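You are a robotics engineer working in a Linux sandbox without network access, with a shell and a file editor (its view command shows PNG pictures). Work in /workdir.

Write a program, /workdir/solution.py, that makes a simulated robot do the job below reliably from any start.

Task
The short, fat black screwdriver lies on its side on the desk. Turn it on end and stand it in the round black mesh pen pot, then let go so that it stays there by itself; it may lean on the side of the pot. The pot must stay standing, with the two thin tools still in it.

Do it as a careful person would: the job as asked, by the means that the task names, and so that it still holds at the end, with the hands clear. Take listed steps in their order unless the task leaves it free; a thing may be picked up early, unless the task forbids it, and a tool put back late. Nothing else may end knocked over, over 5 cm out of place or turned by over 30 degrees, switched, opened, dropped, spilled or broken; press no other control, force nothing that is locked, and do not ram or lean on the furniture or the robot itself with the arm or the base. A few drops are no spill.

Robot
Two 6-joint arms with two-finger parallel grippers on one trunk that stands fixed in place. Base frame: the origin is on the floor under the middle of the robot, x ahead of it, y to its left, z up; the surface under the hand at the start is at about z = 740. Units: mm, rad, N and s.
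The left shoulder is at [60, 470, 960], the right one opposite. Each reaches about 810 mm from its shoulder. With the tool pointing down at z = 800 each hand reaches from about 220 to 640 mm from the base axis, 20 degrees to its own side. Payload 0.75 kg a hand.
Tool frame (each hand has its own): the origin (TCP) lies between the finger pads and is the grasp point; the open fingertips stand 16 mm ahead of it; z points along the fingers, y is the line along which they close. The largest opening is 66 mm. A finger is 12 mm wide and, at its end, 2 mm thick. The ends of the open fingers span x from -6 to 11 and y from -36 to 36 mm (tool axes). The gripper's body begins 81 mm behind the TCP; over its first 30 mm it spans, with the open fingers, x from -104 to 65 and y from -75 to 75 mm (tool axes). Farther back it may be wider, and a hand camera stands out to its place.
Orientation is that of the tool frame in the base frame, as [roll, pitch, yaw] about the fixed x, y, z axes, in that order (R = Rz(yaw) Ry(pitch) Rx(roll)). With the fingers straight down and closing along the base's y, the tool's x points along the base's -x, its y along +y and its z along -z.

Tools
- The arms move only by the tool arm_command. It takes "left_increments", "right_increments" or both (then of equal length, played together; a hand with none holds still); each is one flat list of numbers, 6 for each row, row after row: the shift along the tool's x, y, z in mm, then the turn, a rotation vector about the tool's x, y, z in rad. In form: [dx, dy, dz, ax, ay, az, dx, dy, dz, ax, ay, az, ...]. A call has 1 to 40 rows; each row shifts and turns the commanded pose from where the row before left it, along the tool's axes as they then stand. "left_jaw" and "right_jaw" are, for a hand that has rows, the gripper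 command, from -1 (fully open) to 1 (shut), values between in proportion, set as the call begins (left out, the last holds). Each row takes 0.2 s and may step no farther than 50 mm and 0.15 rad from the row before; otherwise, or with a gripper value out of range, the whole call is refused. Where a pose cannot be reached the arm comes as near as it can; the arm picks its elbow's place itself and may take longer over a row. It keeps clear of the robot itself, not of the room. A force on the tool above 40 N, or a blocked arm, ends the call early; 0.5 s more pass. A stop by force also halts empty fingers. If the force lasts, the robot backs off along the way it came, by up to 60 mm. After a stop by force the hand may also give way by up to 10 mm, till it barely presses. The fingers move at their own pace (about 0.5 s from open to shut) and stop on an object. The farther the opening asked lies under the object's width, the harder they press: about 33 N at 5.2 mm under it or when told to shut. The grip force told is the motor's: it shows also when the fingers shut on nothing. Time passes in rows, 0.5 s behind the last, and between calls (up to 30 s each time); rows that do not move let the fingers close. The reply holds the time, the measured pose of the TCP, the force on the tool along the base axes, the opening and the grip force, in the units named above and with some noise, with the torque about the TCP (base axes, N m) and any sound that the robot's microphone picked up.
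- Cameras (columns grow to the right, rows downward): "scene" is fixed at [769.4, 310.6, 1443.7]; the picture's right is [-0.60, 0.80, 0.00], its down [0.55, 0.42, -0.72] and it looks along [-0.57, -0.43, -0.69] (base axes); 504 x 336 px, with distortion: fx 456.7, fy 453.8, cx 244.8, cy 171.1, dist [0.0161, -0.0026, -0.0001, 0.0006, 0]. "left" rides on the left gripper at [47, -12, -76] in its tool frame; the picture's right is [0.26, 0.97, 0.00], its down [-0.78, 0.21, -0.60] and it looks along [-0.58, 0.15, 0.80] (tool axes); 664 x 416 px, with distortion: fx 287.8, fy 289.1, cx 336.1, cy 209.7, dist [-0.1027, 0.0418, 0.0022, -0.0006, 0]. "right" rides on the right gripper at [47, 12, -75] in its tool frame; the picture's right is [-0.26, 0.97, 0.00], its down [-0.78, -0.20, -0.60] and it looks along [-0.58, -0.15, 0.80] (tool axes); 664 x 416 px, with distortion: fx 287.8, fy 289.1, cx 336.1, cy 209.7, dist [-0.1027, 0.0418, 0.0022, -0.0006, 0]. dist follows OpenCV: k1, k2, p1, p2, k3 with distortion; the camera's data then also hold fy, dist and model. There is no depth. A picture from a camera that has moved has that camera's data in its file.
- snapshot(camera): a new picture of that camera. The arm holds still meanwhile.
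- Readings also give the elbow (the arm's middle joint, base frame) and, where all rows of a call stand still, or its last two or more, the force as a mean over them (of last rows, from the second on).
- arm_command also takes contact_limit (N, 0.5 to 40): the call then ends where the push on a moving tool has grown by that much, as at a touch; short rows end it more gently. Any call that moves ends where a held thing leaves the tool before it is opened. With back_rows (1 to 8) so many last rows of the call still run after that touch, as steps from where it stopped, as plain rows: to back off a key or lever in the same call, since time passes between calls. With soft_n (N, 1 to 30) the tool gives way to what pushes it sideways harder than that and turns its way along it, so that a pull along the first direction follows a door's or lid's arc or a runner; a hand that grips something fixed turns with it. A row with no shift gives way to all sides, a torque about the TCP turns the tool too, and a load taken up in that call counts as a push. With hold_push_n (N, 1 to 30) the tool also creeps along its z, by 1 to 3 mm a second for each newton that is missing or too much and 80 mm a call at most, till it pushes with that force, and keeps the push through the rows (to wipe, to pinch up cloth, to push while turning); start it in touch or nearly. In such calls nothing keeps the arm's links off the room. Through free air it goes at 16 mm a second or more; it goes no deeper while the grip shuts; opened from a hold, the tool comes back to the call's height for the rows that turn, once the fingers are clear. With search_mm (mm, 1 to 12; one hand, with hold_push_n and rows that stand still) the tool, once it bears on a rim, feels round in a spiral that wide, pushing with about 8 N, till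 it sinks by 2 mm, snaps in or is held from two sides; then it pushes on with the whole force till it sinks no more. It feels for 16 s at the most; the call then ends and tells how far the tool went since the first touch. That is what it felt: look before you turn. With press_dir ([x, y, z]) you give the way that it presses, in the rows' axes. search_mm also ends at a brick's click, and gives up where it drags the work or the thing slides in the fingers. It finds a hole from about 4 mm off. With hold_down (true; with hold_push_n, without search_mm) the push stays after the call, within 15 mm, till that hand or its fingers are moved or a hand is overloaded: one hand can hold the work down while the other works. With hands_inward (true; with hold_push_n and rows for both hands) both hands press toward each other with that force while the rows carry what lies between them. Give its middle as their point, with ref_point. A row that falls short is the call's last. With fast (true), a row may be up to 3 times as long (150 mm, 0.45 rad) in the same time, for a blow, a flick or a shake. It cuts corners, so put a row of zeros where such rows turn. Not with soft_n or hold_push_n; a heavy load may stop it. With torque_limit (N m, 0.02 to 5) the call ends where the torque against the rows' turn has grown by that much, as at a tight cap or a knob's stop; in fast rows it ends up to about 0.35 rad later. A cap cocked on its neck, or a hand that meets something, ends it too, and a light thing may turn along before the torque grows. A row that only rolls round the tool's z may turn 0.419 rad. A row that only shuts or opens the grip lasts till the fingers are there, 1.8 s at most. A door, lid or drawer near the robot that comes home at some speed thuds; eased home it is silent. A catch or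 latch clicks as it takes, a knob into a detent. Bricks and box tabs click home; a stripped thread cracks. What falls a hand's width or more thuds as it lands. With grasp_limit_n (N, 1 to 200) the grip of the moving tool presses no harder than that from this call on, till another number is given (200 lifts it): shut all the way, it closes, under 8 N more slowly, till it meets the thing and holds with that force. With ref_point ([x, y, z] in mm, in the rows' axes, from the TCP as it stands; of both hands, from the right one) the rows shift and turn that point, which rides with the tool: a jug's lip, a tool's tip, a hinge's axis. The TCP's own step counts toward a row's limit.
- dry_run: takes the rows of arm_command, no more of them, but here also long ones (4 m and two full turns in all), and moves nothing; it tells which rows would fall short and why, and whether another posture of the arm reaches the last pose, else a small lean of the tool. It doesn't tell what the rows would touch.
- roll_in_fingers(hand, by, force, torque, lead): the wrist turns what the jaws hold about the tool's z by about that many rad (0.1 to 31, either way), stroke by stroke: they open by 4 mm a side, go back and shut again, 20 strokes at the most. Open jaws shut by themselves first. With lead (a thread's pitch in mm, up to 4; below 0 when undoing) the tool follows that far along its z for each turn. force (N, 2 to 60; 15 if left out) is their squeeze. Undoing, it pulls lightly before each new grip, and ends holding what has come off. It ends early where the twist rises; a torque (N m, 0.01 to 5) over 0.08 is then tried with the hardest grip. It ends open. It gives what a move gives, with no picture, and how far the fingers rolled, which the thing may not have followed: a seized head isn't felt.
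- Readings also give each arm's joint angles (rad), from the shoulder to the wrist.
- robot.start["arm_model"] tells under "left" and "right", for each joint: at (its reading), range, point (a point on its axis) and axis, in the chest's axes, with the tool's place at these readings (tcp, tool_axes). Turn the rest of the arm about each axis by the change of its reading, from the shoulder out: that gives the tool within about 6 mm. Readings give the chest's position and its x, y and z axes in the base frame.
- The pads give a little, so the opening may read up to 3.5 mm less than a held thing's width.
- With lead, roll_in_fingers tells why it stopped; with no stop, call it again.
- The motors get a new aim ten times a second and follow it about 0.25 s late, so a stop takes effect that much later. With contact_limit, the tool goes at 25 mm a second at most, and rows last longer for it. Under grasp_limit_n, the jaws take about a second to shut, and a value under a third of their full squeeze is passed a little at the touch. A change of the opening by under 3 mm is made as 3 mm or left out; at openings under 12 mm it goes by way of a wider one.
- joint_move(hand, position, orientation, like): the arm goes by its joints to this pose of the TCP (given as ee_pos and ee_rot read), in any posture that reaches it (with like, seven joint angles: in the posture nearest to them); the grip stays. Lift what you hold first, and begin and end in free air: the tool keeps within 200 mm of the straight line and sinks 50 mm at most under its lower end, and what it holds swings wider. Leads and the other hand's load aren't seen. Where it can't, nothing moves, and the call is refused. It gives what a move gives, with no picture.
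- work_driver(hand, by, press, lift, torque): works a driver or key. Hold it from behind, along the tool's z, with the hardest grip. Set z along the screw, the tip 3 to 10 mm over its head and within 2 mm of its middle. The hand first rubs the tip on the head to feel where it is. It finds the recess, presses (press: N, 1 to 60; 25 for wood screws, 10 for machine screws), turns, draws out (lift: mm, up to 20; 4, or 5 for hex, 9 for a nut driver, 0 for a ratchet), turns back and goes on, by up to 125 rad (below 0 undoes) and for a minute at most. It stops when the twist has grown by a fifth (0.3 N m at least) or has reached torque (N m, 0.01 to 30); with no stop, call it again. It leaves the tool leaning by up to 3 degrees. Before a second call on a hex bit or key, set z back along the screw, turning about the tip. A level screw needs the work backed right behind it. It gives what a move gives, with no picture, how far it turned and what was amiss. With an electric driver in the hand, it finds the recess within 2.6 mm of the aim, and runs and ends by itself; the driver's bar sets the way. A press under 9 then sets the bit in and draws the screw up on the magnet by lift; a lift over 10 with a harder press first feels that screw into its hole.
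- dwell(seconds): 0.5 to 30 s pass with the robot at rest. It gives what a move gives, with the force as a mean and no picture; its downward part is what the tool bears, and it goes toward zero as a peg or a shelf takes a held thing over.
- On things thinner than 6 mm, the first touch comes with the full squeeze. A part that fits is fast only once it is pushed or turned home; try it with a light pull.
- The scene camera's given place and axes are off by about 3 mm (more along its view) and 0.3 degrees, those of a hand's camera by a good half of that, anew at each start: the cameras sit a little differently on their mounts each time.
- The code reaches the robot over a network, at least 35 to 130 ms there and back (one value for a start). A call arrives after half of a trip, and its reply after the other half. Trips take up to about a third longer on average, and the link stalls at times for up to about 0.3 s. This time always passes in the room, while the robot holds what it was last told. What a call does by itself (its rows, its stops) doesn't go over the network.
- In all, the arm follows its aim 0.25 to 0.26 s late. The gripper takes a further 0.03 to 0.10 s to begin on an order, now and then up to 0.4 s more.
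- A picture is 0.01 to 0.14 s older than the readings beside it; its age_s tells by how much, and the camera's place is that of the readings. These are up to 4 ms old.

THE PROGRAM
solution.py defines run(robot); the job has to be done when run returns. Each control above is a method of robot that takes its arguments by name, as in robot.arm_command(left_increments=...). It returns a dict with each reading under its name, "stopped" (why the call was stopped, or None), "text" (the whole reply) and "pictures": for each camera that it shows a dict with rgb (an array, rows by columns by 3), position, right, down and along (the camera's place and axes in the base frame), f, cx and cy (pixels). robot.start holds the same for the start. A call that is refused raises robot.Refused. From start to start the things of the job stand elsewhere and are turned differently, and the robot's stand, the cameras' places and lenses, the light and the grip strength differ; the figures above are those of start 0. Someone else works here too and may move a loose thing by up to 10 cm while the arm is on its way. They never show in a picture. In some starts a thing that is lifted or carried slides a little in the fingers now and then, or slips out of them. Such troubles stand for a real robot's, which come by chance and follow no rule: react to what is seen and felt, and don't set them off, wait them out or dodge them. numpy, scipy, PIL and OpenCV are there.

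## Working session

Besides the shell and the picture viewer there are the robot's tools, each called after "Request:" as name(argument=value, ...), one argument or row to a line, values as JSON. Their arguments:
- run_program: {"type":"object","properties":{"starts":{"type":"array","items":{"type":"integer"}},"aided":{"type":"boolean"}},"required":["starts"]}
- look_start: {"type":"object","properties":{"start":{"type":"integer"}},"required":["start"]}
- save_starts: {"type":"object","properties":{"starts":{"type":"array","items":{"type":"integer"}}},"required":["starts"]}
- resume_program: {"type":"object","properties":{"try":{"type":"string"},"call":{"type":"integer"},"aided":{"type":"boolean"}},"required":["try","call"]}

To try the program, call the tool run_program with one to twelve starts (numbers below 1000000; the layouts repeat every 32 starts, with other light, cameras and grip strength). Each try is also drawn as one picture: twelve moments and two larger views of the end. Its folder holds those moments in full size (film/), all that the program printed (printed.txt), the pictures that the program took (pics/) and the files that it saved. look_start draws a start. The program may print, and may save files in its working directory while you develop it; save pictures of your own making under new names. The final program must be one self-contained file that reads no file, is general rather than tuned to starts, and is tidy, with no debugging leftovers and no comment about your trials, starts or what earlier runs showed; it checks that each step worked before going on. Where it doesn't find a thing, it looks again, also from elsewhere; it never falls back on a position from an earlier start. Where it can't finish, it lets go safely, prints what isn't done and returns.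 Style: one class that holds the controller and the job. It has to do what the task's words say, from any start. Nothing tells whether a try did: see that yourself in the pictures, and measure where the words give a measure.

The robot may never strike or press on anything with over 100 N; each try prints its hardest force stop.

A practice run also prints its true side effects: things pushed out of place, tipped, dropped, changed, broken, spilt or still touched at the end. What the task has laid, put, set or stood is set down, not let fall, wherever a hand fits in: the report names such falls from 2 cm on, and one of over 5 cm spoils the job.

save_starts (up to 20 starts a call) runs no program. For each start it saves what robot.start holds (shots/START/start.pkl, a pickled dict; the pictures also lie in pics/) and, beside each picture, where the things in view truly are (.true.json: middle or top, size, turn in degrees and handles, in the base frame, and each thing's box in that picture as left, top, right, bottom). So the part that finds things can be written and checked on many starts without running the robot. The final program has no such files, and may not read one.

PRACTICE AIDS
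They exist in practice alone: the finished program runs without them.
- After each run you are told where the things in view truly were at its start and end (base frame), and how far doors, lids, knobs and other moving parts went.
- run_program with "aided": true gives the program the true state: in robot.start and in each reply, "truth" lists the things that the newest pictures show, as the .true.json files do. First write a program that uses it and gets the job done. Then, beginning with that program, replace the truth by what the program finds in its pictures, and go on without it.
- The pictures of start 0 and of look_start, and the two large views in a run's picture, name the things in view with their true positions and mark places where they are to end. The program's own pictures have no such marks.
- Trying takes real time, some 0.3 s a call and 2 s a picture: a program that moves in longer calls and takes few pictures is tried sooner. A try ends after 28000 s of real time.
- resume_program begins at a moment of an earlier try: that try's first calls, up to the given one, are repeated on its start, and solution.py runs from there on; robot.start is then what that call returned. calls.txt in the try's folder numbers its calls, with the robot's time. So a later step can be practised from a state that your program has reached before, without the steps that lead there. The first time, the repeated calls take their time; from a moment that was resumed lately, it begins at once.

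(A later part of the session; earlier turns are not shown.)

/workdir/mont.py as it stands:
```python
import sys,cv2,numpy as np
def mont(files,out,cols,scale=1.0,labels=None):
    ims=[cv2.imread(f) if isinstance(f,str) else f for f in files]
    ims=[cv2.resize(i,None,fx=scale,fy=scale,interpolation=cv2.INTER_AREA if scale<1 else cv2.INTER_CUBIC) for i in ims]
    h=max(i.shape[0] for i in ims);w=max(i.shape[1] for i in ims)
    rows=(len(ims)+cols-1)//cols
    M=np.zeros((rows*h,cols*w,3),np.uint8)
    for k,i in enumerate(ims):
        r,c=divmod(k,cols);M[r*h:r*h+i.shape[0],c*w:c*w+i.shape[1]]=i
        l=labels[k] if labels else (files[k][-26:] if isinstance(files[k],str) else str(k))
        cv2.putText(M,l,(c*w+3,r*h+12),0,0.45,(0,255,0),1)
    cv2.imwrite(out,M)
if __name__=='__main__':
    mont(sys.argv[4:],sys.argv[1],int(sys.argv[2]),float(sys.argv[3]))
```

View /workdir/pics/c1.png

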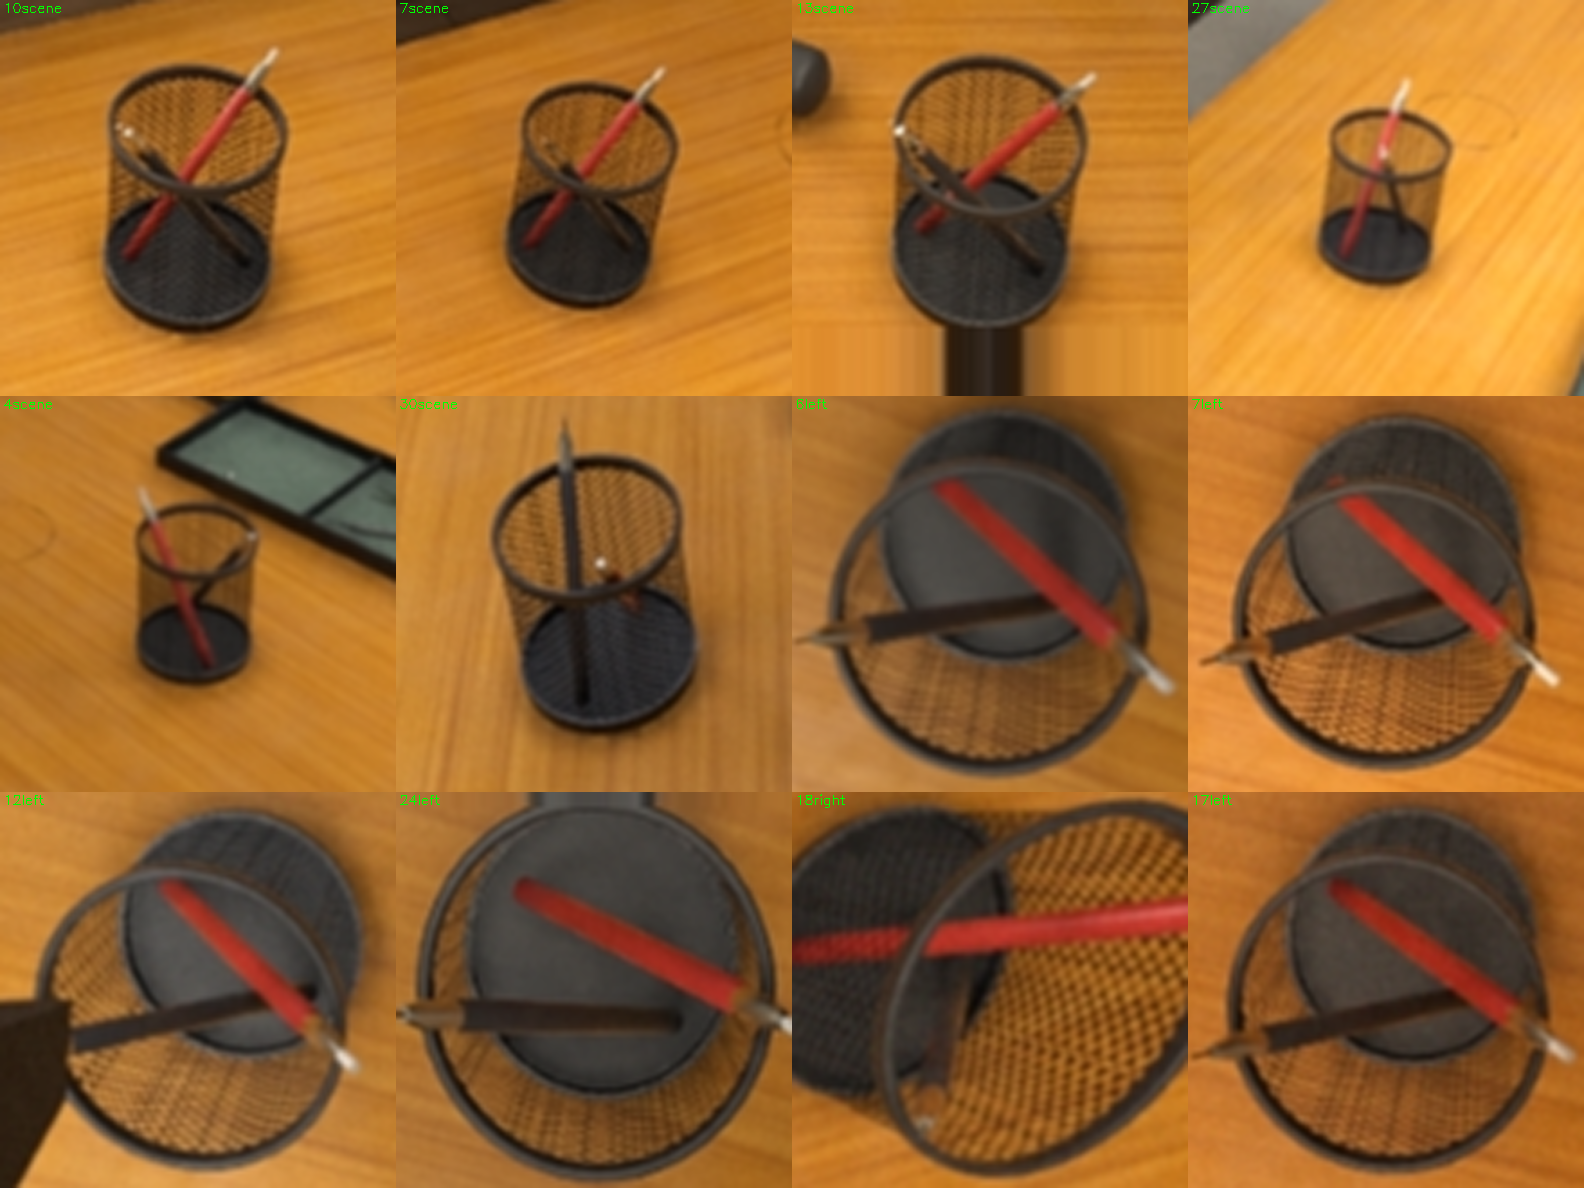

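```bash
cd /workdir; cat > common.py <<'E'
import pickle,json,glob,cv2,numpy as np
from scipy.spatial.transform import Rotation as Rot
np.set_printoptions(precision=2,suppress=True,linewidth=170)
def load(s):
    d=pickle.load(open(f'shots/{s}/start.pkl','rb'));T={}
    for f in glob.glob(f'shots/{s}/pics/*.true.json'):
        for t in json.load(open(f))['things']: T[t['name']]=t
    return d,T
def proj(p,P):
    P=np.asarray(P,float);R=np.array([p['right'],p['down'],p['along']])
    q=(P-p['position'])@R.T;x=q[...,0]/q[...,2];y=q[...,1]/q[...,2]
    k1,k2,p1,p2,k3=p['dist'];r=x*x+y*y;g=1+k1*r+k2*r*r+k3*r**3
    return np.stack([p['f']*(x*g+2*p1*x*y+p2*(r+2*x*x))+p['cx'],p['fy']*(y*g+p1*(r+2*y*y)+2*p2*x*y)+p['cy']],-1)
def rect(p,P):
    uv=proj(p,P).astype(np.float32)
    return cv2.remap(p['rgb'][...,::-1].copy(),uv[...,0],uv[...,1],cv2.INTER_CUBIC)
E
cat > fing.py <<'E'
from common import *
from mont import mont
d,T=load(0)
ims=[]
for h,y in [('left',33),('left',-33),('right',33),('right',-33)]:
    R=Rot.from_euler('xyz',d[h+'_ee_rot']).as_matrix();t=np.array(d[h+'_ee_pos'])
    X,Z=np.meshgrid(np.arange(-50,50,.25),np.arange(-80,30,.25))
    P=np.stack([X,X*0+y,Z],-1)@R.T+t
    im=rect(d['pictures'][h],P); im=(255*(im/255)**.5).astype(np.uint8)
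    for k in range(0,440,40): im[k,:]=(0,255,0) if k==320 else (120,120,0)
    for k in range(0,400,40): im[:,k]=(0,255,0) if k==200 else (120,120,0)
    ims.append(im)
mont(ims,'pics/f.png',4,1)
for s in range(0,32,3):
    d,T=load(s)
    for h in ['left','right']:
        R=Rot.from_euler('xyz',d[h+'_ee_rot']).as_matrix();t=np.array(d[h+'_ee_pos']);p=d['pictures'][h]
        print(s,h,R.T@(p['position']-t),R.T@p['along'],R.T@p['right'],p['f'],p['cx'],p['cy'],p['rgb'].shape, d['pictures']['scene']['f'],d['pictures']['scene']['rgb'].shape)
E
python3 fing.py; python3 -c "import mujoco"; which gcc g++
```

```text
0 left [ 46.62 -12.07 -75.83] [-0.58  0.15  0.8 ] [0.26 0.97 0.  ] 287.8 336.1 209.7 (416, 664, 3) 456.7 (336, 504, 3)
0 right [ 46.11  12.12 -75.49] [-0.58 -0.15  0.8 ] [-0.25  0.97  0.  ] 287.8 336.1 209.7 (416, 664, 3) 456.7 (336, 504, 3)
3 left [ 47.26 -11.72 -75.88] [-0.58  0.15  0.8 ] [0.26 0.97 0.  ] 287.8 336.1 209.7 (416, 664, 3) 454.8 (336, 504, 3)
3 right [ 45.95  12.68 -75.11] [-0.58 -0.15  0.8 ] [-0.26  0.97 -0.  ] 287.8 336.1 209.7 (416, 664, 3) 454.8 (336, 504, 3)
6 left [ 46.12 -12.78 -75.89] [-0.58  0.15  0.8 ] [0.26 0.97 0.  ] 287.8 336.1 209.7 (416, 664, 3) 456.7 (336, 504, 3)
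6 right [ 46.49  11.47 -75.35] [-0.58 -0.15  0.8 ] [-0.26  0.97  0.  ] 287.8 336.1 209.7 (416, 664, 3) 456.7 (336, 504, 3)
9 left [ 47.39 -11.87 -75.69] [-0.58  0.15  0.8 ] [ 0.25  0.97 -0.  ] 287.8 336.1 209.7 (416, 664, 3) 456.7 (336, 504, 3)
9 right [ 46.6   13.38 -75.11] [-0.58 -0.15  0.8 ] [-0.26  0.97 -0.  ] 287.8 336.1 209.7 (416, 664, 3) 456.7 (336, 504, 3)
12 left [ 46.31 -12.62 -75.99] [-0.58  0.15  0.8 ] [ 0.26  0.97 -0.  ] 287.8 336.1 209.7 (416, 664, 3) 430.9 (336, 504, 3)
12 right [ 46.86  11.28 -75.19] [-0.58 -0.15  0.8 ] [-0.26  0.97 -0.  ] 287.8 336.1 209.7 (416, 664, 3) 430.9 (336, 504, 3)
15 left [ 47.29 -12.72 -75.83] [-0.58  0.15  0.8 ] [0.26 0.97 0.  ] 287.8 336.1 209.7 (416, 664, 3) 456.7 (336, 504, 3)
15 right [ 47.71  12.55 -75.24] [-0.58 -0.15  0.8 ] [-0.26  0.97 -0.  ] 287.8 336.1 209.7 (416, 664, 3) 456.7 (336, 504, 3)
18 left [ 47.71 -12.87 -75.61] [-0.58  0.15  0.8 ] [0.26 0.97 0.  ] 287.8 336.1 209.7 (416, 664, 3) 453.3 (336, 504, 3)
18 right [ 47.84  13.05 -75.4 ] [-0.58 -0.15  0.8 ] [-0.26  0.97  0.  ] 287.8 336.1 209.7 (416, 664, 3) 453.3 (336, 504, 3)
21 left [ 47.79 -11.67 -76.  ] [-0.58  0.15  0.8 ] [ 0.26  0.97 -0.  ] 287.8 336.1 209.7 (416, 664, 3) 359.1 (336, 504, 3)
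21 right [ 46.2   13.93 -75.1 ] [-0.58 -0.15  0.8 ] [-0.26  0.97 -0.  ] 287.8 336.1 209.7 (416, 664, 3) 359.1 (336, 504, 3)
24 left [ 47.87 -12.32 -76.  ] [-0.58  0.15  0.8 ] [0.26 0.97 0.  ] 287.8 336.1 209.7 (416, 664, 3) 456.7 (336, 504, 3)
24 right [ 47.13  13.72 -75.14] [-0.58 -0.15  0.8 ] [-0.26  0.97  0.  ] 287.8 336.1 209.7 (416, 664, 3) 456.7 (336, 504, 3)
27 left [ 46.91 -12.27 -75.71] [-0.58  0.15  0.8 ] [0.26 0.97 0.  ] 287.8 336.1 209.7 (416, 664, 3) 356.2 (336, 504, 3)
27 right [ 46.56  11.7  -75.16] [-0.58 -0.15  0.8 ] [-0.25  0.97  0.  ] 287.8 336.1 209.7 (416, 664, 3) 356.2 (336, 504, 3)
30 left [ 47.26 -13.37 -75.91] [-0.58  0.15  0.8 ] [ 0.26  0.97 -0.  ] 287.8 336.1 209.7 (416, 664, 3) 456.7 (336, 504, 3)
30 right [ 48.46  11.98 -75.  ] [-0.58 -0.15  0.8 ] [-0.26  0.97 -0.  ] 287.8 336.1 209.7 (416, 664, 3) 456.7 (336, 504, 3)which: no gcc in (/usr/local/sbin:/usr/local/bin:/usr/sbin:/usr/bin:/sbin:/bin)
which: no g++ in (/usr/local/sbin:/usr/local/bin:/usr/sbin:/usr/bin:/sbin:/bin)
```

View /workdir/pics/f.png

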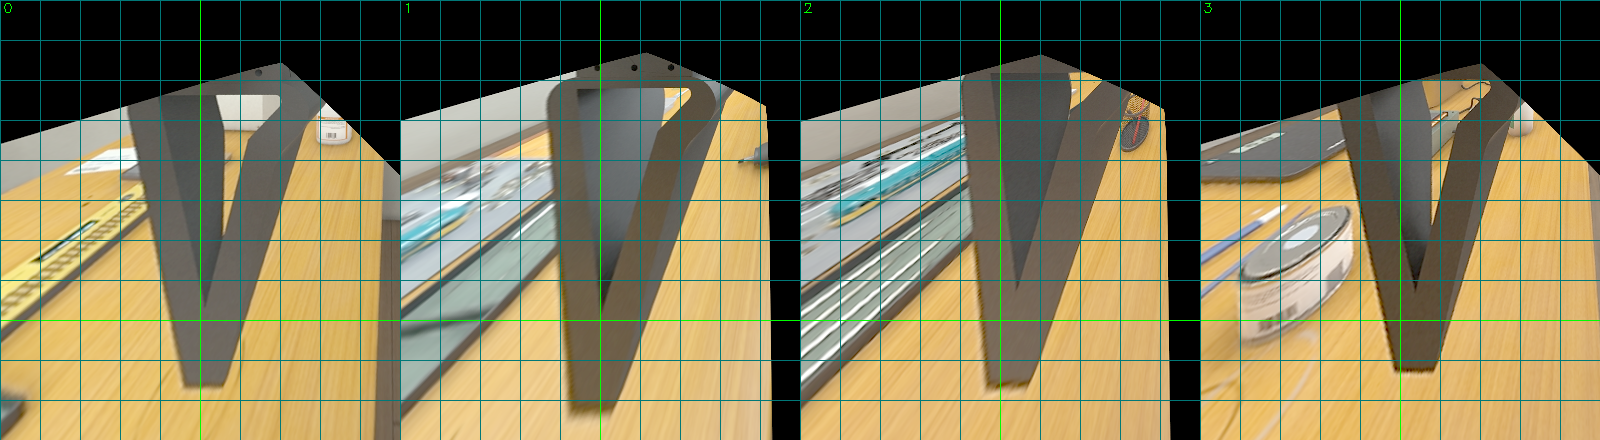

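```bash
cd /workdir; cat > exp_base.py <<'E'
import numpy as np, cv2, pickle, time
from scipy.spatial.transform import Rotation as Rot
np.set_printoptions(precision=2,suppress=True,linewidth=170)
UP=np.array([0,0,1.])
def unit(v): v=np.asarray(v,float); return v/np.linalg.norm(v)
def frame(z,x):
    z=unit(z);y=unit(np.cross(z,x));return np.column_stack([np.cross(y,z),y,z])
def hd(a): a=np.radians(a); return np.array([np.cos(a),np.sin(a),0])
class X:
    def __init__(s,robot):
        s.r=robot;s.st=robot.start;s.log=[]; s.truth={}; s.upd(robot.start)
    def upd(s,st):
        if 'left_ee_pos' in st: s.st=st
        t=st.get('truth')
        if t:
            for q in (t['things'] if isinstance(t,dict) and 'things' in t else t): s.truth[q['name']]=q
        return st
    def pose(s,h): return np.array(s.st[h+'_ee_pos']),Rot.from_euler('xyz',s.st[h+'_ee_rot']).as_matrix()
    def move(s,h,p,R=None,step=30,ang=.12,jaw=None,hold=0,tag='',**kw):
        p0,R0=s.pose(h); p=np.asarray(p,float)
        if R is None: R=R0
        w=Rot.from_matrix(R0.T@R).as_rotvec()
        n=int(max(1,np.ceil(np.linalg.norm(p-p0)/step),np.ceil(np.linalg.norm(w)/ang)))
        rows=[]
        for i in range(n):
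            Ri=R0@Rot.from_rotvec(w*i/n).as_matrix()
            rows+=[*(Ri.T@(p-p0)/n),*(w/n)]
        rows+=[0]*6*hold
        a={h+'_increments':[float(v) for v in rows]}
        if jaw is not None: a[h+'_jaw']=jaw
        s.upd(s.r.arm_command(**a,**kw))
        p1,R1=s.pose(h)
        print(tag,h[0],'t%.1f'%s.st['time_s'],'n',n,'at',p1,'err',p1-p,np.degrees(Rot.from_matrix(R1@R.T).as_rotvec()),'F',s.st[h+'_wrist_force'],'w',s.st[h+'_width'],s.st['stopped'] or '',list(s.st.get('pictures',{})) or '')
    def go(s,h,p,R=None,it=1,**kw):
        if R is None: R=s.pose(h)[1]
        s.move(h,p,R,**kw)
        for i in range(it): s.move(h,p,R,tag='   ')
    def jaw(s,h,v,n=1,**kw):
        s.upd(s.r.arm_command(**{h+'_increments':[0]*6*n,h+'_jaw':v},**kw))
        print('jaw',h,v,'t%.1f'%s.st['time_s'],s.st[h+'_width'],s.st[h+'_grip_force'],s.st[h+'_ee_pos'],s.st[h+'_wrist_force'])
    def snap(s,c,tag=''):
        st=s.upd(s.r.snapshot(camera=c)); s.log.append((tag,c,{**s.st,**st})); return st
    def save(s): pickle.dump(s.log,open('log.pkl','wb'))
E
cat exp_base.py - > solution.py <<'E'
def run(robot):
    x=X(robot)
    try:
        sd=x.truth['stubby screwdriver'];H=np.array(sd['handles'][0]);a=hd(sd['yaw'])
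        R=frame(-UP,-a)
        x.go('right',H+[0,0,150],R,it=2); print(x.st['text'])
        st=x.snap('right'); print(st['text'], st.keys())
        for i in range(3):
            x.upd(robot.arm_command(right_increments=[0]*6)); print(x.st['right_ee_pos'],x.st['time_s'])
        print(robot.dry_run(right_increments=[0,0,0,0,0,0, -600,0,0,0,0,0]))
        x.go('right',H+[-30,0,70],R); x.snap('right')
        x.go('right',H+[-10,0,40],R); x.snap('right')
        R2=frame(-UP,hd(sd['yaw']-90))
        x.go('right',H+[25,-20,50],R2); x.snap('right')
        R3=frame(-UP+hd(sd['yaw']+90)*.6,hd(sd['yaw']-90))
        x.go('right',H+[25,-30,35],R3); x.snap('right')
        x.go('right',H+[0,0,50],R); x.snap('right')
        x.go('right',H+[0,0,8],R,step=10); x.snap('right');x.snap('scene')
        x.jaw('right',1); x.snap('right')
        x.go('right',H+[0,0,80],R,step=20); x.snap('right')
        P=np.array(x.truth['pen pot']['centre'])
        RL=frame(-UP,hd(180))
        x.go('left',P+[-40,0,150],RL); x.snap('left')
        x.go('left',P+[0,0,110],RL); x.snap('left')
        x.go('left',P+[0,20,110],frame(-UP,hd(90))); x.snap('left');x.snap('scene')
        x.go('right',H+[0,0,8],R,step=10); x.jaw('right',-1)
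        x.go('right',H+[0,0,80],R,step=20); x.snap('right')
    finally: x.save()
E
```

```text
(no output)
```

Request:
run_program(
  starts=[0],
  aided=true,
)

```text
start 0: the program ran to its end; ended at 42 s after 48 calls; force stops 0; side effects: none; picture: runs/003_start0/film.png
truly, at the start (base frame, mm): stubby screwdriver middle [351.0, -127.0, 756.0], turned 8.0 degrees; pen pot middle [480.0, 100.0, 789.0], turned 90.0 degrees; fibreglass brush middle [469.0, 109.0, 803.0], turned 90.0 degrees; pin vice middle [491.0, 92.0, 803.0], turned 90.0 degrees; lid middle [640.0, -400.0, 813.0], turned 90.0 degrees; tin of grey paint middle [640.0, -400.0, 775.0], turned 90.0 degrees; jeweller's screwdriver middle [676.0, -83.0, 746.0], turned 93.0 degrees
truly, at the end (base frame, mm): stubby screwdriver middle [353.0, -127.0, 756.0], turned 6.0 degrees; pen pot middle [480.0, 100.0, 789.0], turned 90.0 degrees; fibreglass brush middle [469.0, 109.0, 803.0], turned 90.0 degrees; pin vice middle [491.0, 92.0, 803.0], turned 90.0 degrees; axle punch middle [672.0, 104.0, 746.0], turned 117.0 degrees; brass wheel gauge middle [679.0, 42.0, 745.0], turned 78.0 degrees; black tool tray middle [700.0, 74.0, 749.0], turned 95.0 degrees; tweezer arm middle [722.0, 73.0, 747.0], turned to 0.0 degrees (shut 0.0, open 5.0); steel tweezers middle [727.0, 76.0, 747.0], turned 99.0 degrees; jeweller's screwdriver middle [676.0, -83.0, 746.0], turned 93.0 degrees; jeweller's screwdriver middle [700.0, -69.0, 746.0], turned 97.0 degrees; jeweller's screwdriver middle [728.0, -85.0, 746.0], turned 91.0 degrees; jeweller's screwdriver middle [751.0, -62.0, 746.0], turned 98.0 degrees; lid middle [640.0, -400.0, 813.0], turned 90.0 degrees; tin of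 grey paint middle [640.0, -400.0, 775.0], turned 90.0 degrees; locomotive body shell middle [889.0, 40.0, 761.0], turned 91.0 degrees
truly, parts that move: tweezer arm turns from 0 (shut) to 5 (open) degrees: 0 at the start, 0 to 0 on the way, 0 at the end
-2.8 -1.9] [-0.7   0.59  0.29] F [-8.4, -9.4, 3.3] w 66.1  
    r t9.2 n 1 at [ 315.2 -130.5  795.2] err [ 0.2  0.5 -0.8] [-0.07 -0.13  0.23] F [-7.6, -9.8, 3.9] w 66.1  
 r t12.6 n 14 at [ 348.4 -152.1  800.3] err [-1.6 -1.1 -5.7] [-0.01  0.09 -0.62] F [-6.8, -6.0, -1.5] w 66.1  
    r t13.5 n 1 at [ 350.1 -151.9  803.9] err [ 0.1 -0.9 -2.1] [-0.44  0.26  0.3 ] F [-5.5, -4.6, -3.8] w 66.1  
 r t15.2 n 5 at [ 351.8 -157.7  792.6] err [1.8 3.3 1.6] [ 0.23 -0.15  0.3 ] F [8.3, 5.5, -3.1] w 66.1  
    r t16.0 n 1 at [ 349.1 -160.   790.2] err [-0.9  1.  -0.8] [0.41 0.24 0.23] F [9.2, 6.5, -4.5] w 66.1  
 r t19.6 n 14 at [ 327.9 -133.7  814. ] err [ 2.9 -2.7  8. ] [ 0.32 -0.82 -0.57] F [-7.8, -12.2, 2.2] w 66.1  
    r t20.4 n 1 at [ 324.8 -131.8  806. ] err [-0.2 -0.8  0. ] [-0.28  0.08 -0.52] F [-8.5, -10.7, 2.3] w 66.1  
 r t22.0 n 5 at [ 326.7 -128.2  766.1] err [1.7 2.8 2.1] [ 0.09  0.01 -0.12] F [-0.4, -1.6, 6.3] w 66.1  
    r t22.8 n 1 at [ 324.9 -130.1  762.4] err [-0.1  0.9 -1.6] [ 0.13 -0.27  0.11] F [3.1, 2.9, 4.0] w 66.1  
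jaw right 1 t24.4 35.0 32.8 [324.5, -130.4, 762.0] [-0.4, -1.8, 4.8]
 r t25.8 n 4 at [ 318.3 -137.1  818.4] err [ -6.7  -6.1 -17.6] [-1.95  1.63  0.31] F [-0.5, -1.1, -10.0] w 35.0  
    r t26.6 n 1 at [ 326.5 -131.9  835.9] err [ 1.5 -0.9 -0.1] [ 0.02  0.12 -0.12] F [-0.6, 0.5, -9.6] w 35.0  
 l t28.4 n 6 at [435.5 103.  942.5] err [-4.5  3.   3.5] [0.09 0.23 0.09] F [-17.0, 16.0, -3.7] w 66.1  
    l t29.2 n 1 at [440.8  98.6 938.1] err [ 0.8 -1.4 -0.9] [-0.09 -0.11 -0.02] F [-18.9, 17.3, -4.0] w 66.1  
 l t30.4 n 2 at [482.3  99.3 898.9] err [ 2.3 -0.7 -0.1] [-0.09 -0.29  0.09] F [-23.8, 20.1, -4.0] w 66.1  
    l t31.1 n 1 at [482.2  99.9 897.8] err [ 2.2 -0.1 -1.2] [-0.03 -0.11  0.09] F [11.0, -9.4, 4.8] w 66.1  
 l t34.6 n 14 at [477.4 118.4 881.4] err [ -2.6  -1.6 -17.6] [0.97 1.58 0.14] F [23.8, -20.8, 0.2] w 66.1  
    l t35.4 n 1 at [479.6 120.1 899.2] err [-0.4  0.1  0.2] [-0.   -0.09 -0.62] F [23.3, -20.1, 0.5] w 66.1  
 r t37.6 n 8 at [ 331.1 -124.4  780.2] err [ 6.1  6.6 16.2] [ 1.61 -1.34 -0.38] F [2.1, 2.8, 4.2] w 35.0  
    r t38.4 n 1 at [ 325.2 -130.2  765.2] err [0.2 0.8 1.2] [ 0.3   0.16 -0.23] F [2.5, 1.4, 4.3] w 35.0  
jaw right -1 t39.4 65.8 0.1 [324.7, -130.8, 763.8] [3.0, 2.1, 5.2]
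 r t40.7 n 4 at [ 319.5 -135.5  819.4] err [ -5.5  -4.5 -16.6] [-1.63  1.51  0.02] F [0.2, -0.4, -8.0] w 65.8  
    r t41.5 n 1 at [ 323.7 -131.6  835.1] err [-1.3 -0.6 -0.9] [-0.2  -0.03  0.23] F [-0.2, -0.2, -8.1] w 65.8
```

```bash
cd /workdir; ls runs/003_start0 runs/003_start0/pics; head -c 5000 runs/003_start0/printed.txt | cut -c1-420 | grep -v "^left_\|^chest"; python3 mont.py pics/m.png 3 0.9 $(ls runs/003_start0/pics/*.png | grep -v 000_ | head -15)
```

```text
runs/003_start0:
calls.txt
film
film.png
log.pkl
pics
printed.txt
solution.py

runs/003_start0/pics:
000_left.json
000_left.png
000_right.json
000_right.png
000_scene.json
000_scene.png
004_right.json
004_right.png
012_right.json
012_right.png
015_right.json
015_right.png
019_right.json
019_right.png
022_right.json
022_right.png
026_right.json
026_right.png
029_right.json
029_right.png
030_scene.json
030_scene.png
032_right.json
032_right.png
035_right.json
035_right.png
039_left.json
039_left.png
042_left.json
042_left.png
046_left.json
046_left.png
047_scene.json
047_scene.png
054_right.json
054_right.png
 r t1.6 n 5 at [ 326.8 -130.8  914.4] err [1.8 0.2 8.4] [ 0.4  -0.52 -0.11] F [1.5, 0.6, 4.9] w 66.1  
    r t2.3 n 1 at [ 324.5 -131.3  906.4] err [-0.5 -0.3  0.4] [ 0.07 -0.28 -0.06] F [2.1, 0.4, 5.9] w 66.1  
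    r t3.1 n 1 at [ 323.3 -131.   903.7] err [-1.7  0.  -2.3] [0.07 0.13 0.4 ] F [-4.2, -3.0, 2.3] w 66.1  
time_s: 3.1
right_ee_pos: [323.3, -131.0, 903.7]
right_ee_rot: [3.14, -0.002, -2.995]
right_wrist_force: [-4.2, -3.0, 2.3]
right_moment: [-0.02, -0.07, 0.02]
right_width: 66.1
right_grip_force: 0.0
right_joint angles: [0.909, 0.335, 0.0, 1.648, 0.003, 1.161, 0.761]
right_elbow: [154.8, -348.0, 1224.0]
right joints allow a turn about the tool's z of: [2.269, -3.665]
taken dict_keys(['stopped', 'text', 'taken', 'truth', 'pictures'])
[323.2, -131.0, 903.6] 3.9
[323.2, -131.1, 903.5] 4.7
[323.3, -131.1, 903.4] 5.5
{'stopped': None, 'text': 'right hand would fall short: row 2 (row 2: the arm is stretched; short by 402.0 mm and 0.0 rad; no clear posture reaches the last pose from here)', 'right hand would fall short': 'row 2 (row 2: the arm is stretched; short by 402.0 mm and 0.0 rad; no clear posture reaches the last pose from here)', 'truth': [{'name': 'stubby screwdriver', 'centre': [351.0, -127.0, 756.0], 'size': [95.0, 36.0
 r t6.7 n 3 at [ 298.3 -130.5  827.5] err [3.3 0.5 1.5] [ 0.22 -0.09 -0.23] F [1.0, 2.0, 5.2] w 66.1  
    r t7.4 n 1 at [ 295.  -130.2  824.6] err [ 0.   0.8 -1.4] [ 0.02  0.12 -0.  ] F [0.0, -2.1, 4.7] w 66.1  
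 r t8.5 n 2 at [ 309.6 -133.8  794.1] err [-5.4 -2.8 -1.9] [-0.7   0.59  0.29] F [-8.4, -9.4, 3.3] w 66.1  
    r t9.2 n 1 at [ 315.2 -130.5  795.2] err [ 0.2  0.5 -0.8] [-0.07 -0.13  0.23] F [-7.6, -9.8, 3.9] w 66.1  
 r t12.6 n 14 at [ 348.4 -152.1  800.3] err [-1.6 -1.1 -5.7] [-0.01  0.09 -0.62] F [-6.8, -6.0, -1.5] w 66.1  
    r t13.5 n 1 at [ 350.1 -151.9  803.9] err [ 0.1 -0.9 -2.1] [-0.44  0.26  0.3 ] F [-5.5, -4.6, -3.8] w 66.1  
 r t15.2 n 5 at [ 351.8 -157.7  792.6] err [1.8 3.3 1.6] [ 0.23 -0.15  0.3 ] F [8.3, 5.5, -3.1] w 66.1  
    r t16.0 n 1 at [ 349.1 -160.   790.2] err [-0.9  1.  -0.8] [0.41 0.24 0.23] F [9.2, 6.5, -4.5] w 66.1  
 r t19.6 n 14 at [ 327.9 -133.7  814. ] err [ 2.9 -2.7  8. ] [ 0.32 -0.82 -0.57] F [-7.8, -12.2, 2.2] w 66.1  
    r t20.4 n 1 at [ 324.8 -131.8  806. ] err [-0.2 -0.8  0. ] [-0.28  0.08 -0.52] F [-8.5, -10.7, 2.3] w 66.1  
 r t22.0 n 5 at [ 326.7 -128.2  766.1] err [1.7 2.8 2.1] [ 0.09  0.01 -0.12] F [-0.4, -1.6, 6.3] w 66.1  
    r t22.8 n 1 at [ 324.9 -130.1  762.4] err [-0.1  0.9 -1.6] [ 0.13 -0.27  0.11] F [3.1, 2.9, 4.0] w 66.1  
jaw right 1 t24.4 35.0 32.8 [324.5, -130.4, 762.0] [-0.4, -1.8, 4.8]
 r t25.8 n 4 at [ 318.3 -137.1  818.4] err [ -6.7  -6.1 -17.6] [-1.95  1.63  0.31] F [-0.5, -1.1, -10.0] w 35.0  
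    r t26.6 n 1 at [ 326.5 -131.9  835.9] err [ 1.5 -0.9 -0.1] [ 0.02  0.12 -0.12] F [-0.6, 0.5, -9.6] w 35.0  
 l t28.4 n 6 at [435.5 103.  942.5] err [-4.5  3.   3.5] [0.09 0.23 0.09] F [-17.0, 16.0, -3.7] w 66.1  
    l t29.2 n 1 at [440.8  98.6 938.1] err [ 0.8 -1.4 -0.9] [-0.09 -0.11 -0.02] F [-18.9, 17.3, -4.0] w 66.1  
 l t30.4 n 2 at [482.3  99.3 898.9] err [ 2.3 -0.7 -0.1] [-0.09 -0.29  0.09] F [-23.8, 20.1, -4.0] w 66.1  
    l t31.1 n 1 at [482.2  99.9 89
```

View /workdir/pics/m.png

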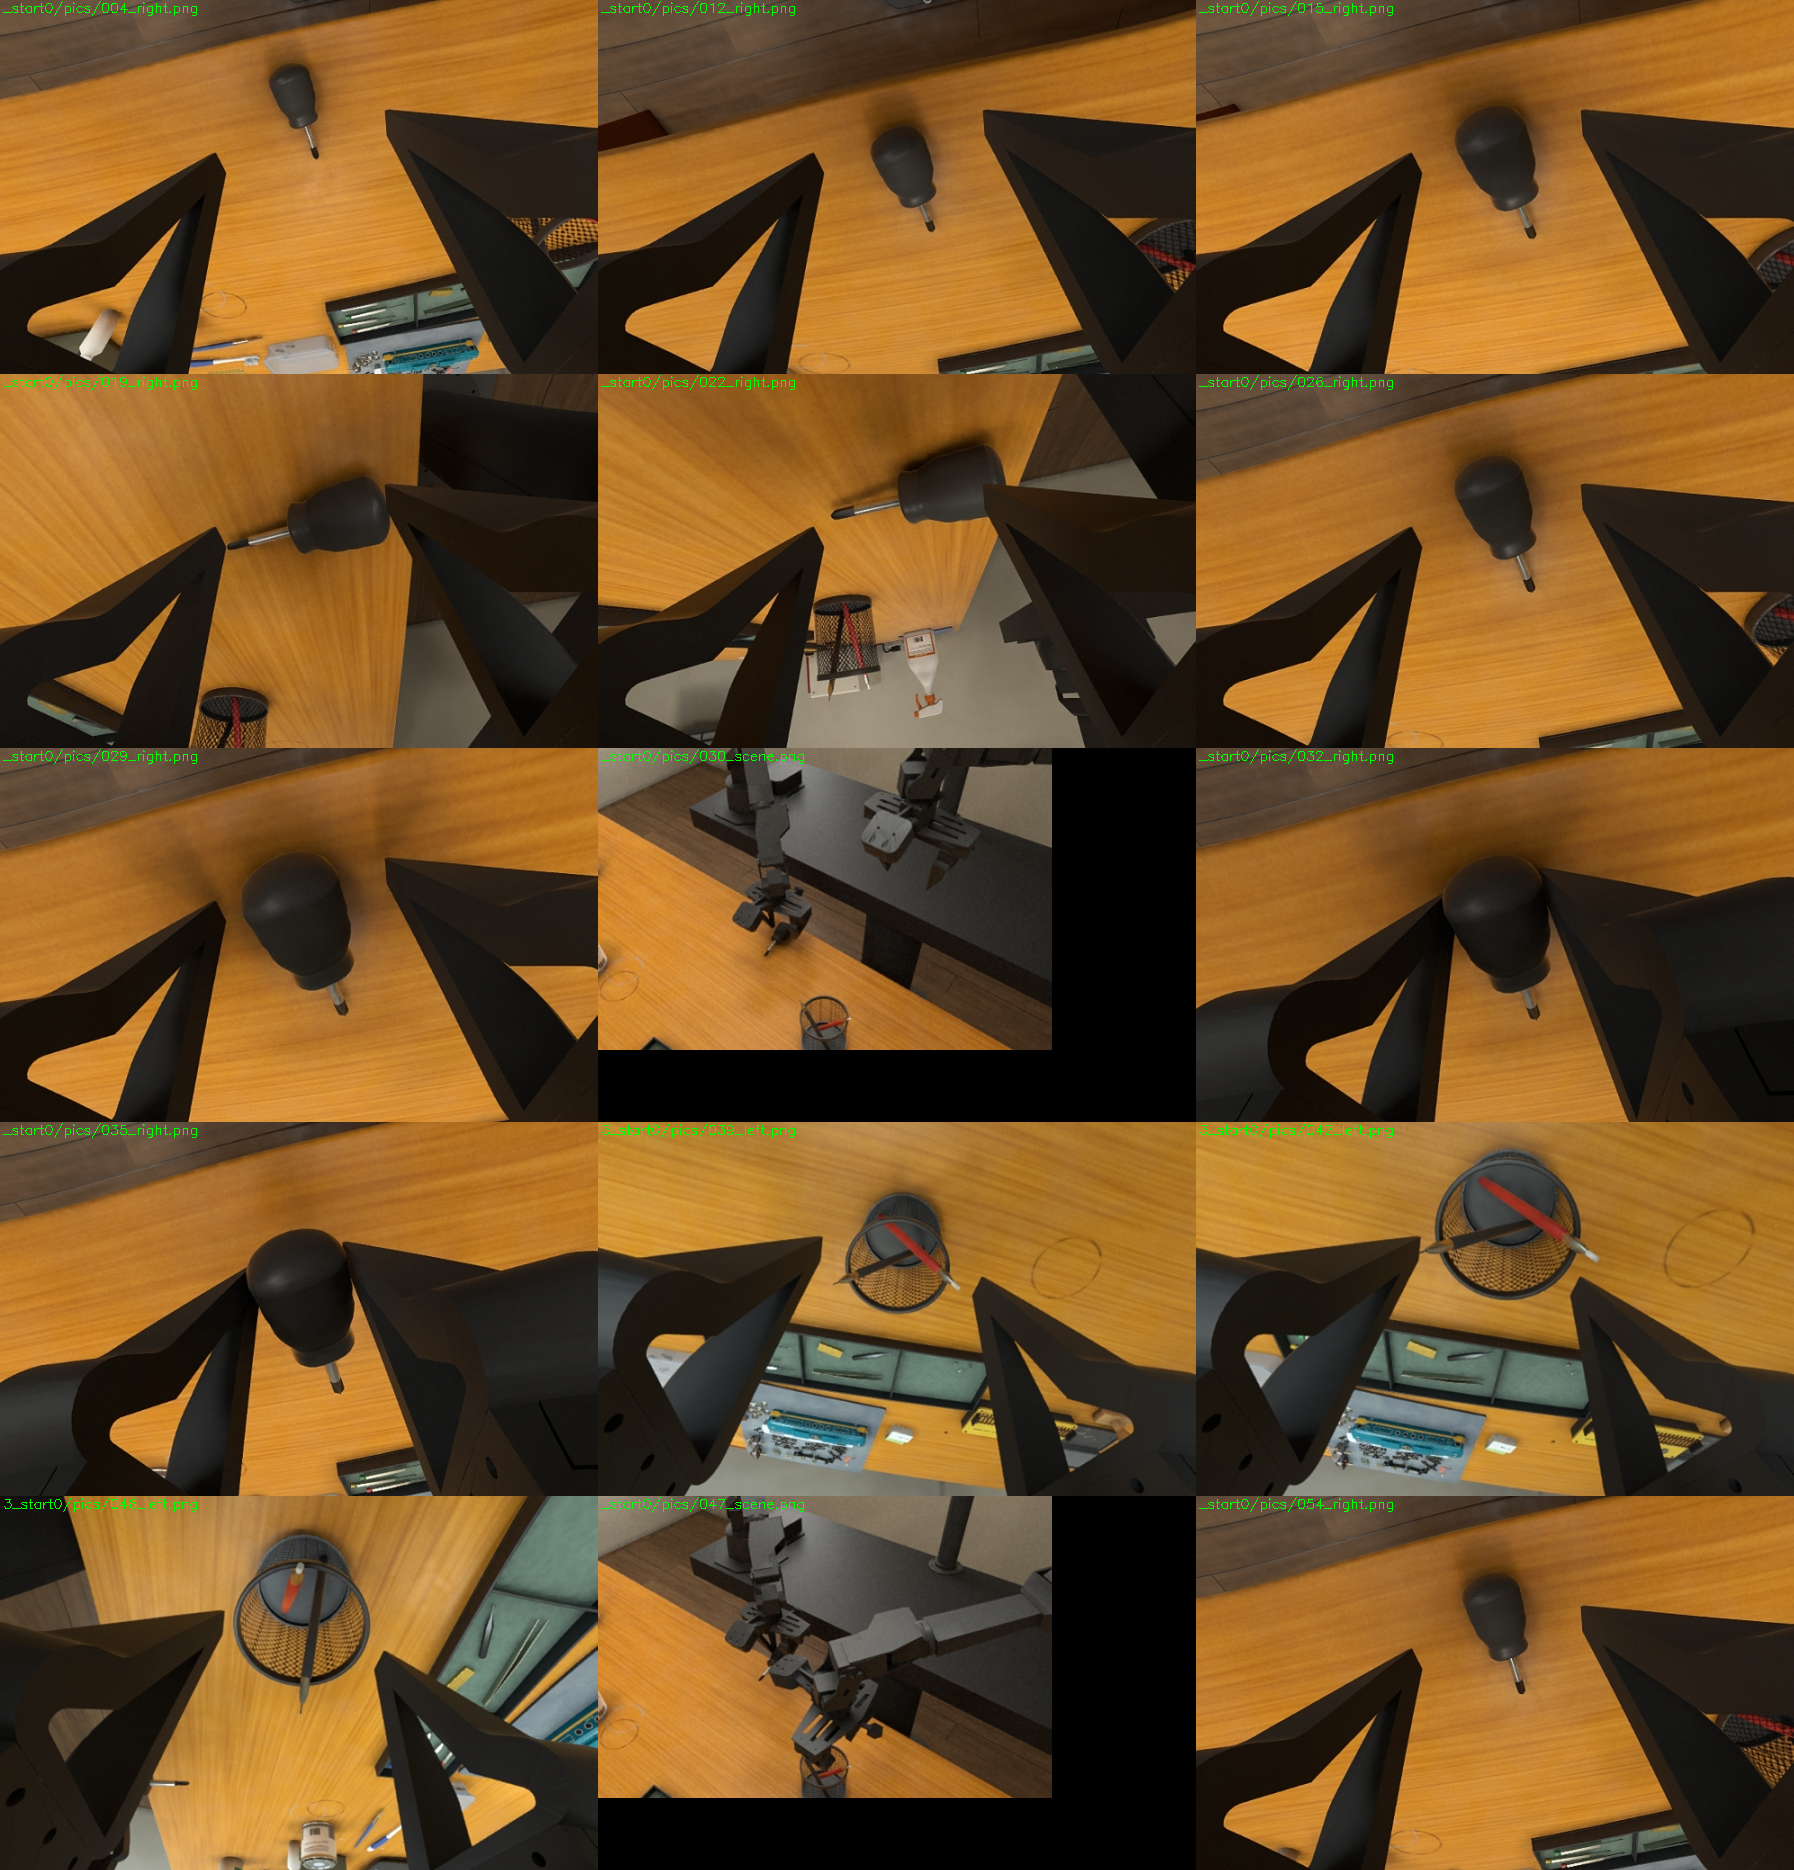

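```bash
cd /workdir; cat > prof.py <<'E'
from common import *
from mont import mont
L=pickle.load(open('runs/003_start0/log.pkl','rb'))
ims=[]
for i in (3,4):
    tag,c,st=L[i];p=st['pictures'][c]
    C=np.array([351,-127,756.]);a=np.array([np.cos(np.radians(8)),np.sin(np.radians(8)),0])
    v=C-p['position'];n=np.cross(v,a);n/=np.linalg.norm(n)
    S,N=np.meshgrid(np.arange(-70,70,.1),np.arange(-30,30,.1))
    im=rect(p,C+S[...,None]*a+N[...,None]*n); im=(255*(im/255)**.6).astype(np.uint8)
    for k in range(0,600,50): im[k,::3]=(0,255,0) if k==300 else (120,120,0)
    for k in range(0,1400,50): im[::3,k]=(0,255,0) if k==700 else (120,120,0)
    ims.append(im)
mont(ims,'pics/f.png',1,1)
for tag,c,st in L:
    p=st['pictures'][c]
    for t in st['truth']:
        if t['name'] in('stubby screwdriver','pen pot'): print(c,t['name'],t['centre'],t.get('tilt'),t.get('box'),proj(p,t['centre']))
E
python3 prof.py | head -12
```

```text
right stubby screwdriver [351.0, -127.0, 756.0] 0 None [345.11 116.88]
right pen pot [480.0, 100.0, 789.0] 0 None [594.72 241.27]
right stubby screwdriver [351.0, -127.0, 756.0] 0 None [352.92 204.66]
right pen pot [480.0, 100.0, 789.0] 0 None [659.93 337.63]
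right stubby screwdriver [351.0, -127.0, 756.0] 0 None [352.18 205.75]
right pen pot [480.0, 100.0, 789.0] 0 None [736.94 373.21]
right stubby screwdriver [351.0, -127.0, 756.0] 0 None [341.08 182.63]
right pen pot [480.0, 100.0, 789.0] 0 None [229.81 423.8 ]
right stubby screwdriver [351.0, -127.0, 756.0] 0 None [330.1  158.54]
right pen pot [480.0, 100.0, 789.0] 0 None [244.65 305.46]
right stubby screwdriver [351.0, -127.0, 756.0] 0 None [353.52 178.03]
right pen pot [480.0, 100.0, 789.0] 0 None [738.76 347.59]
```

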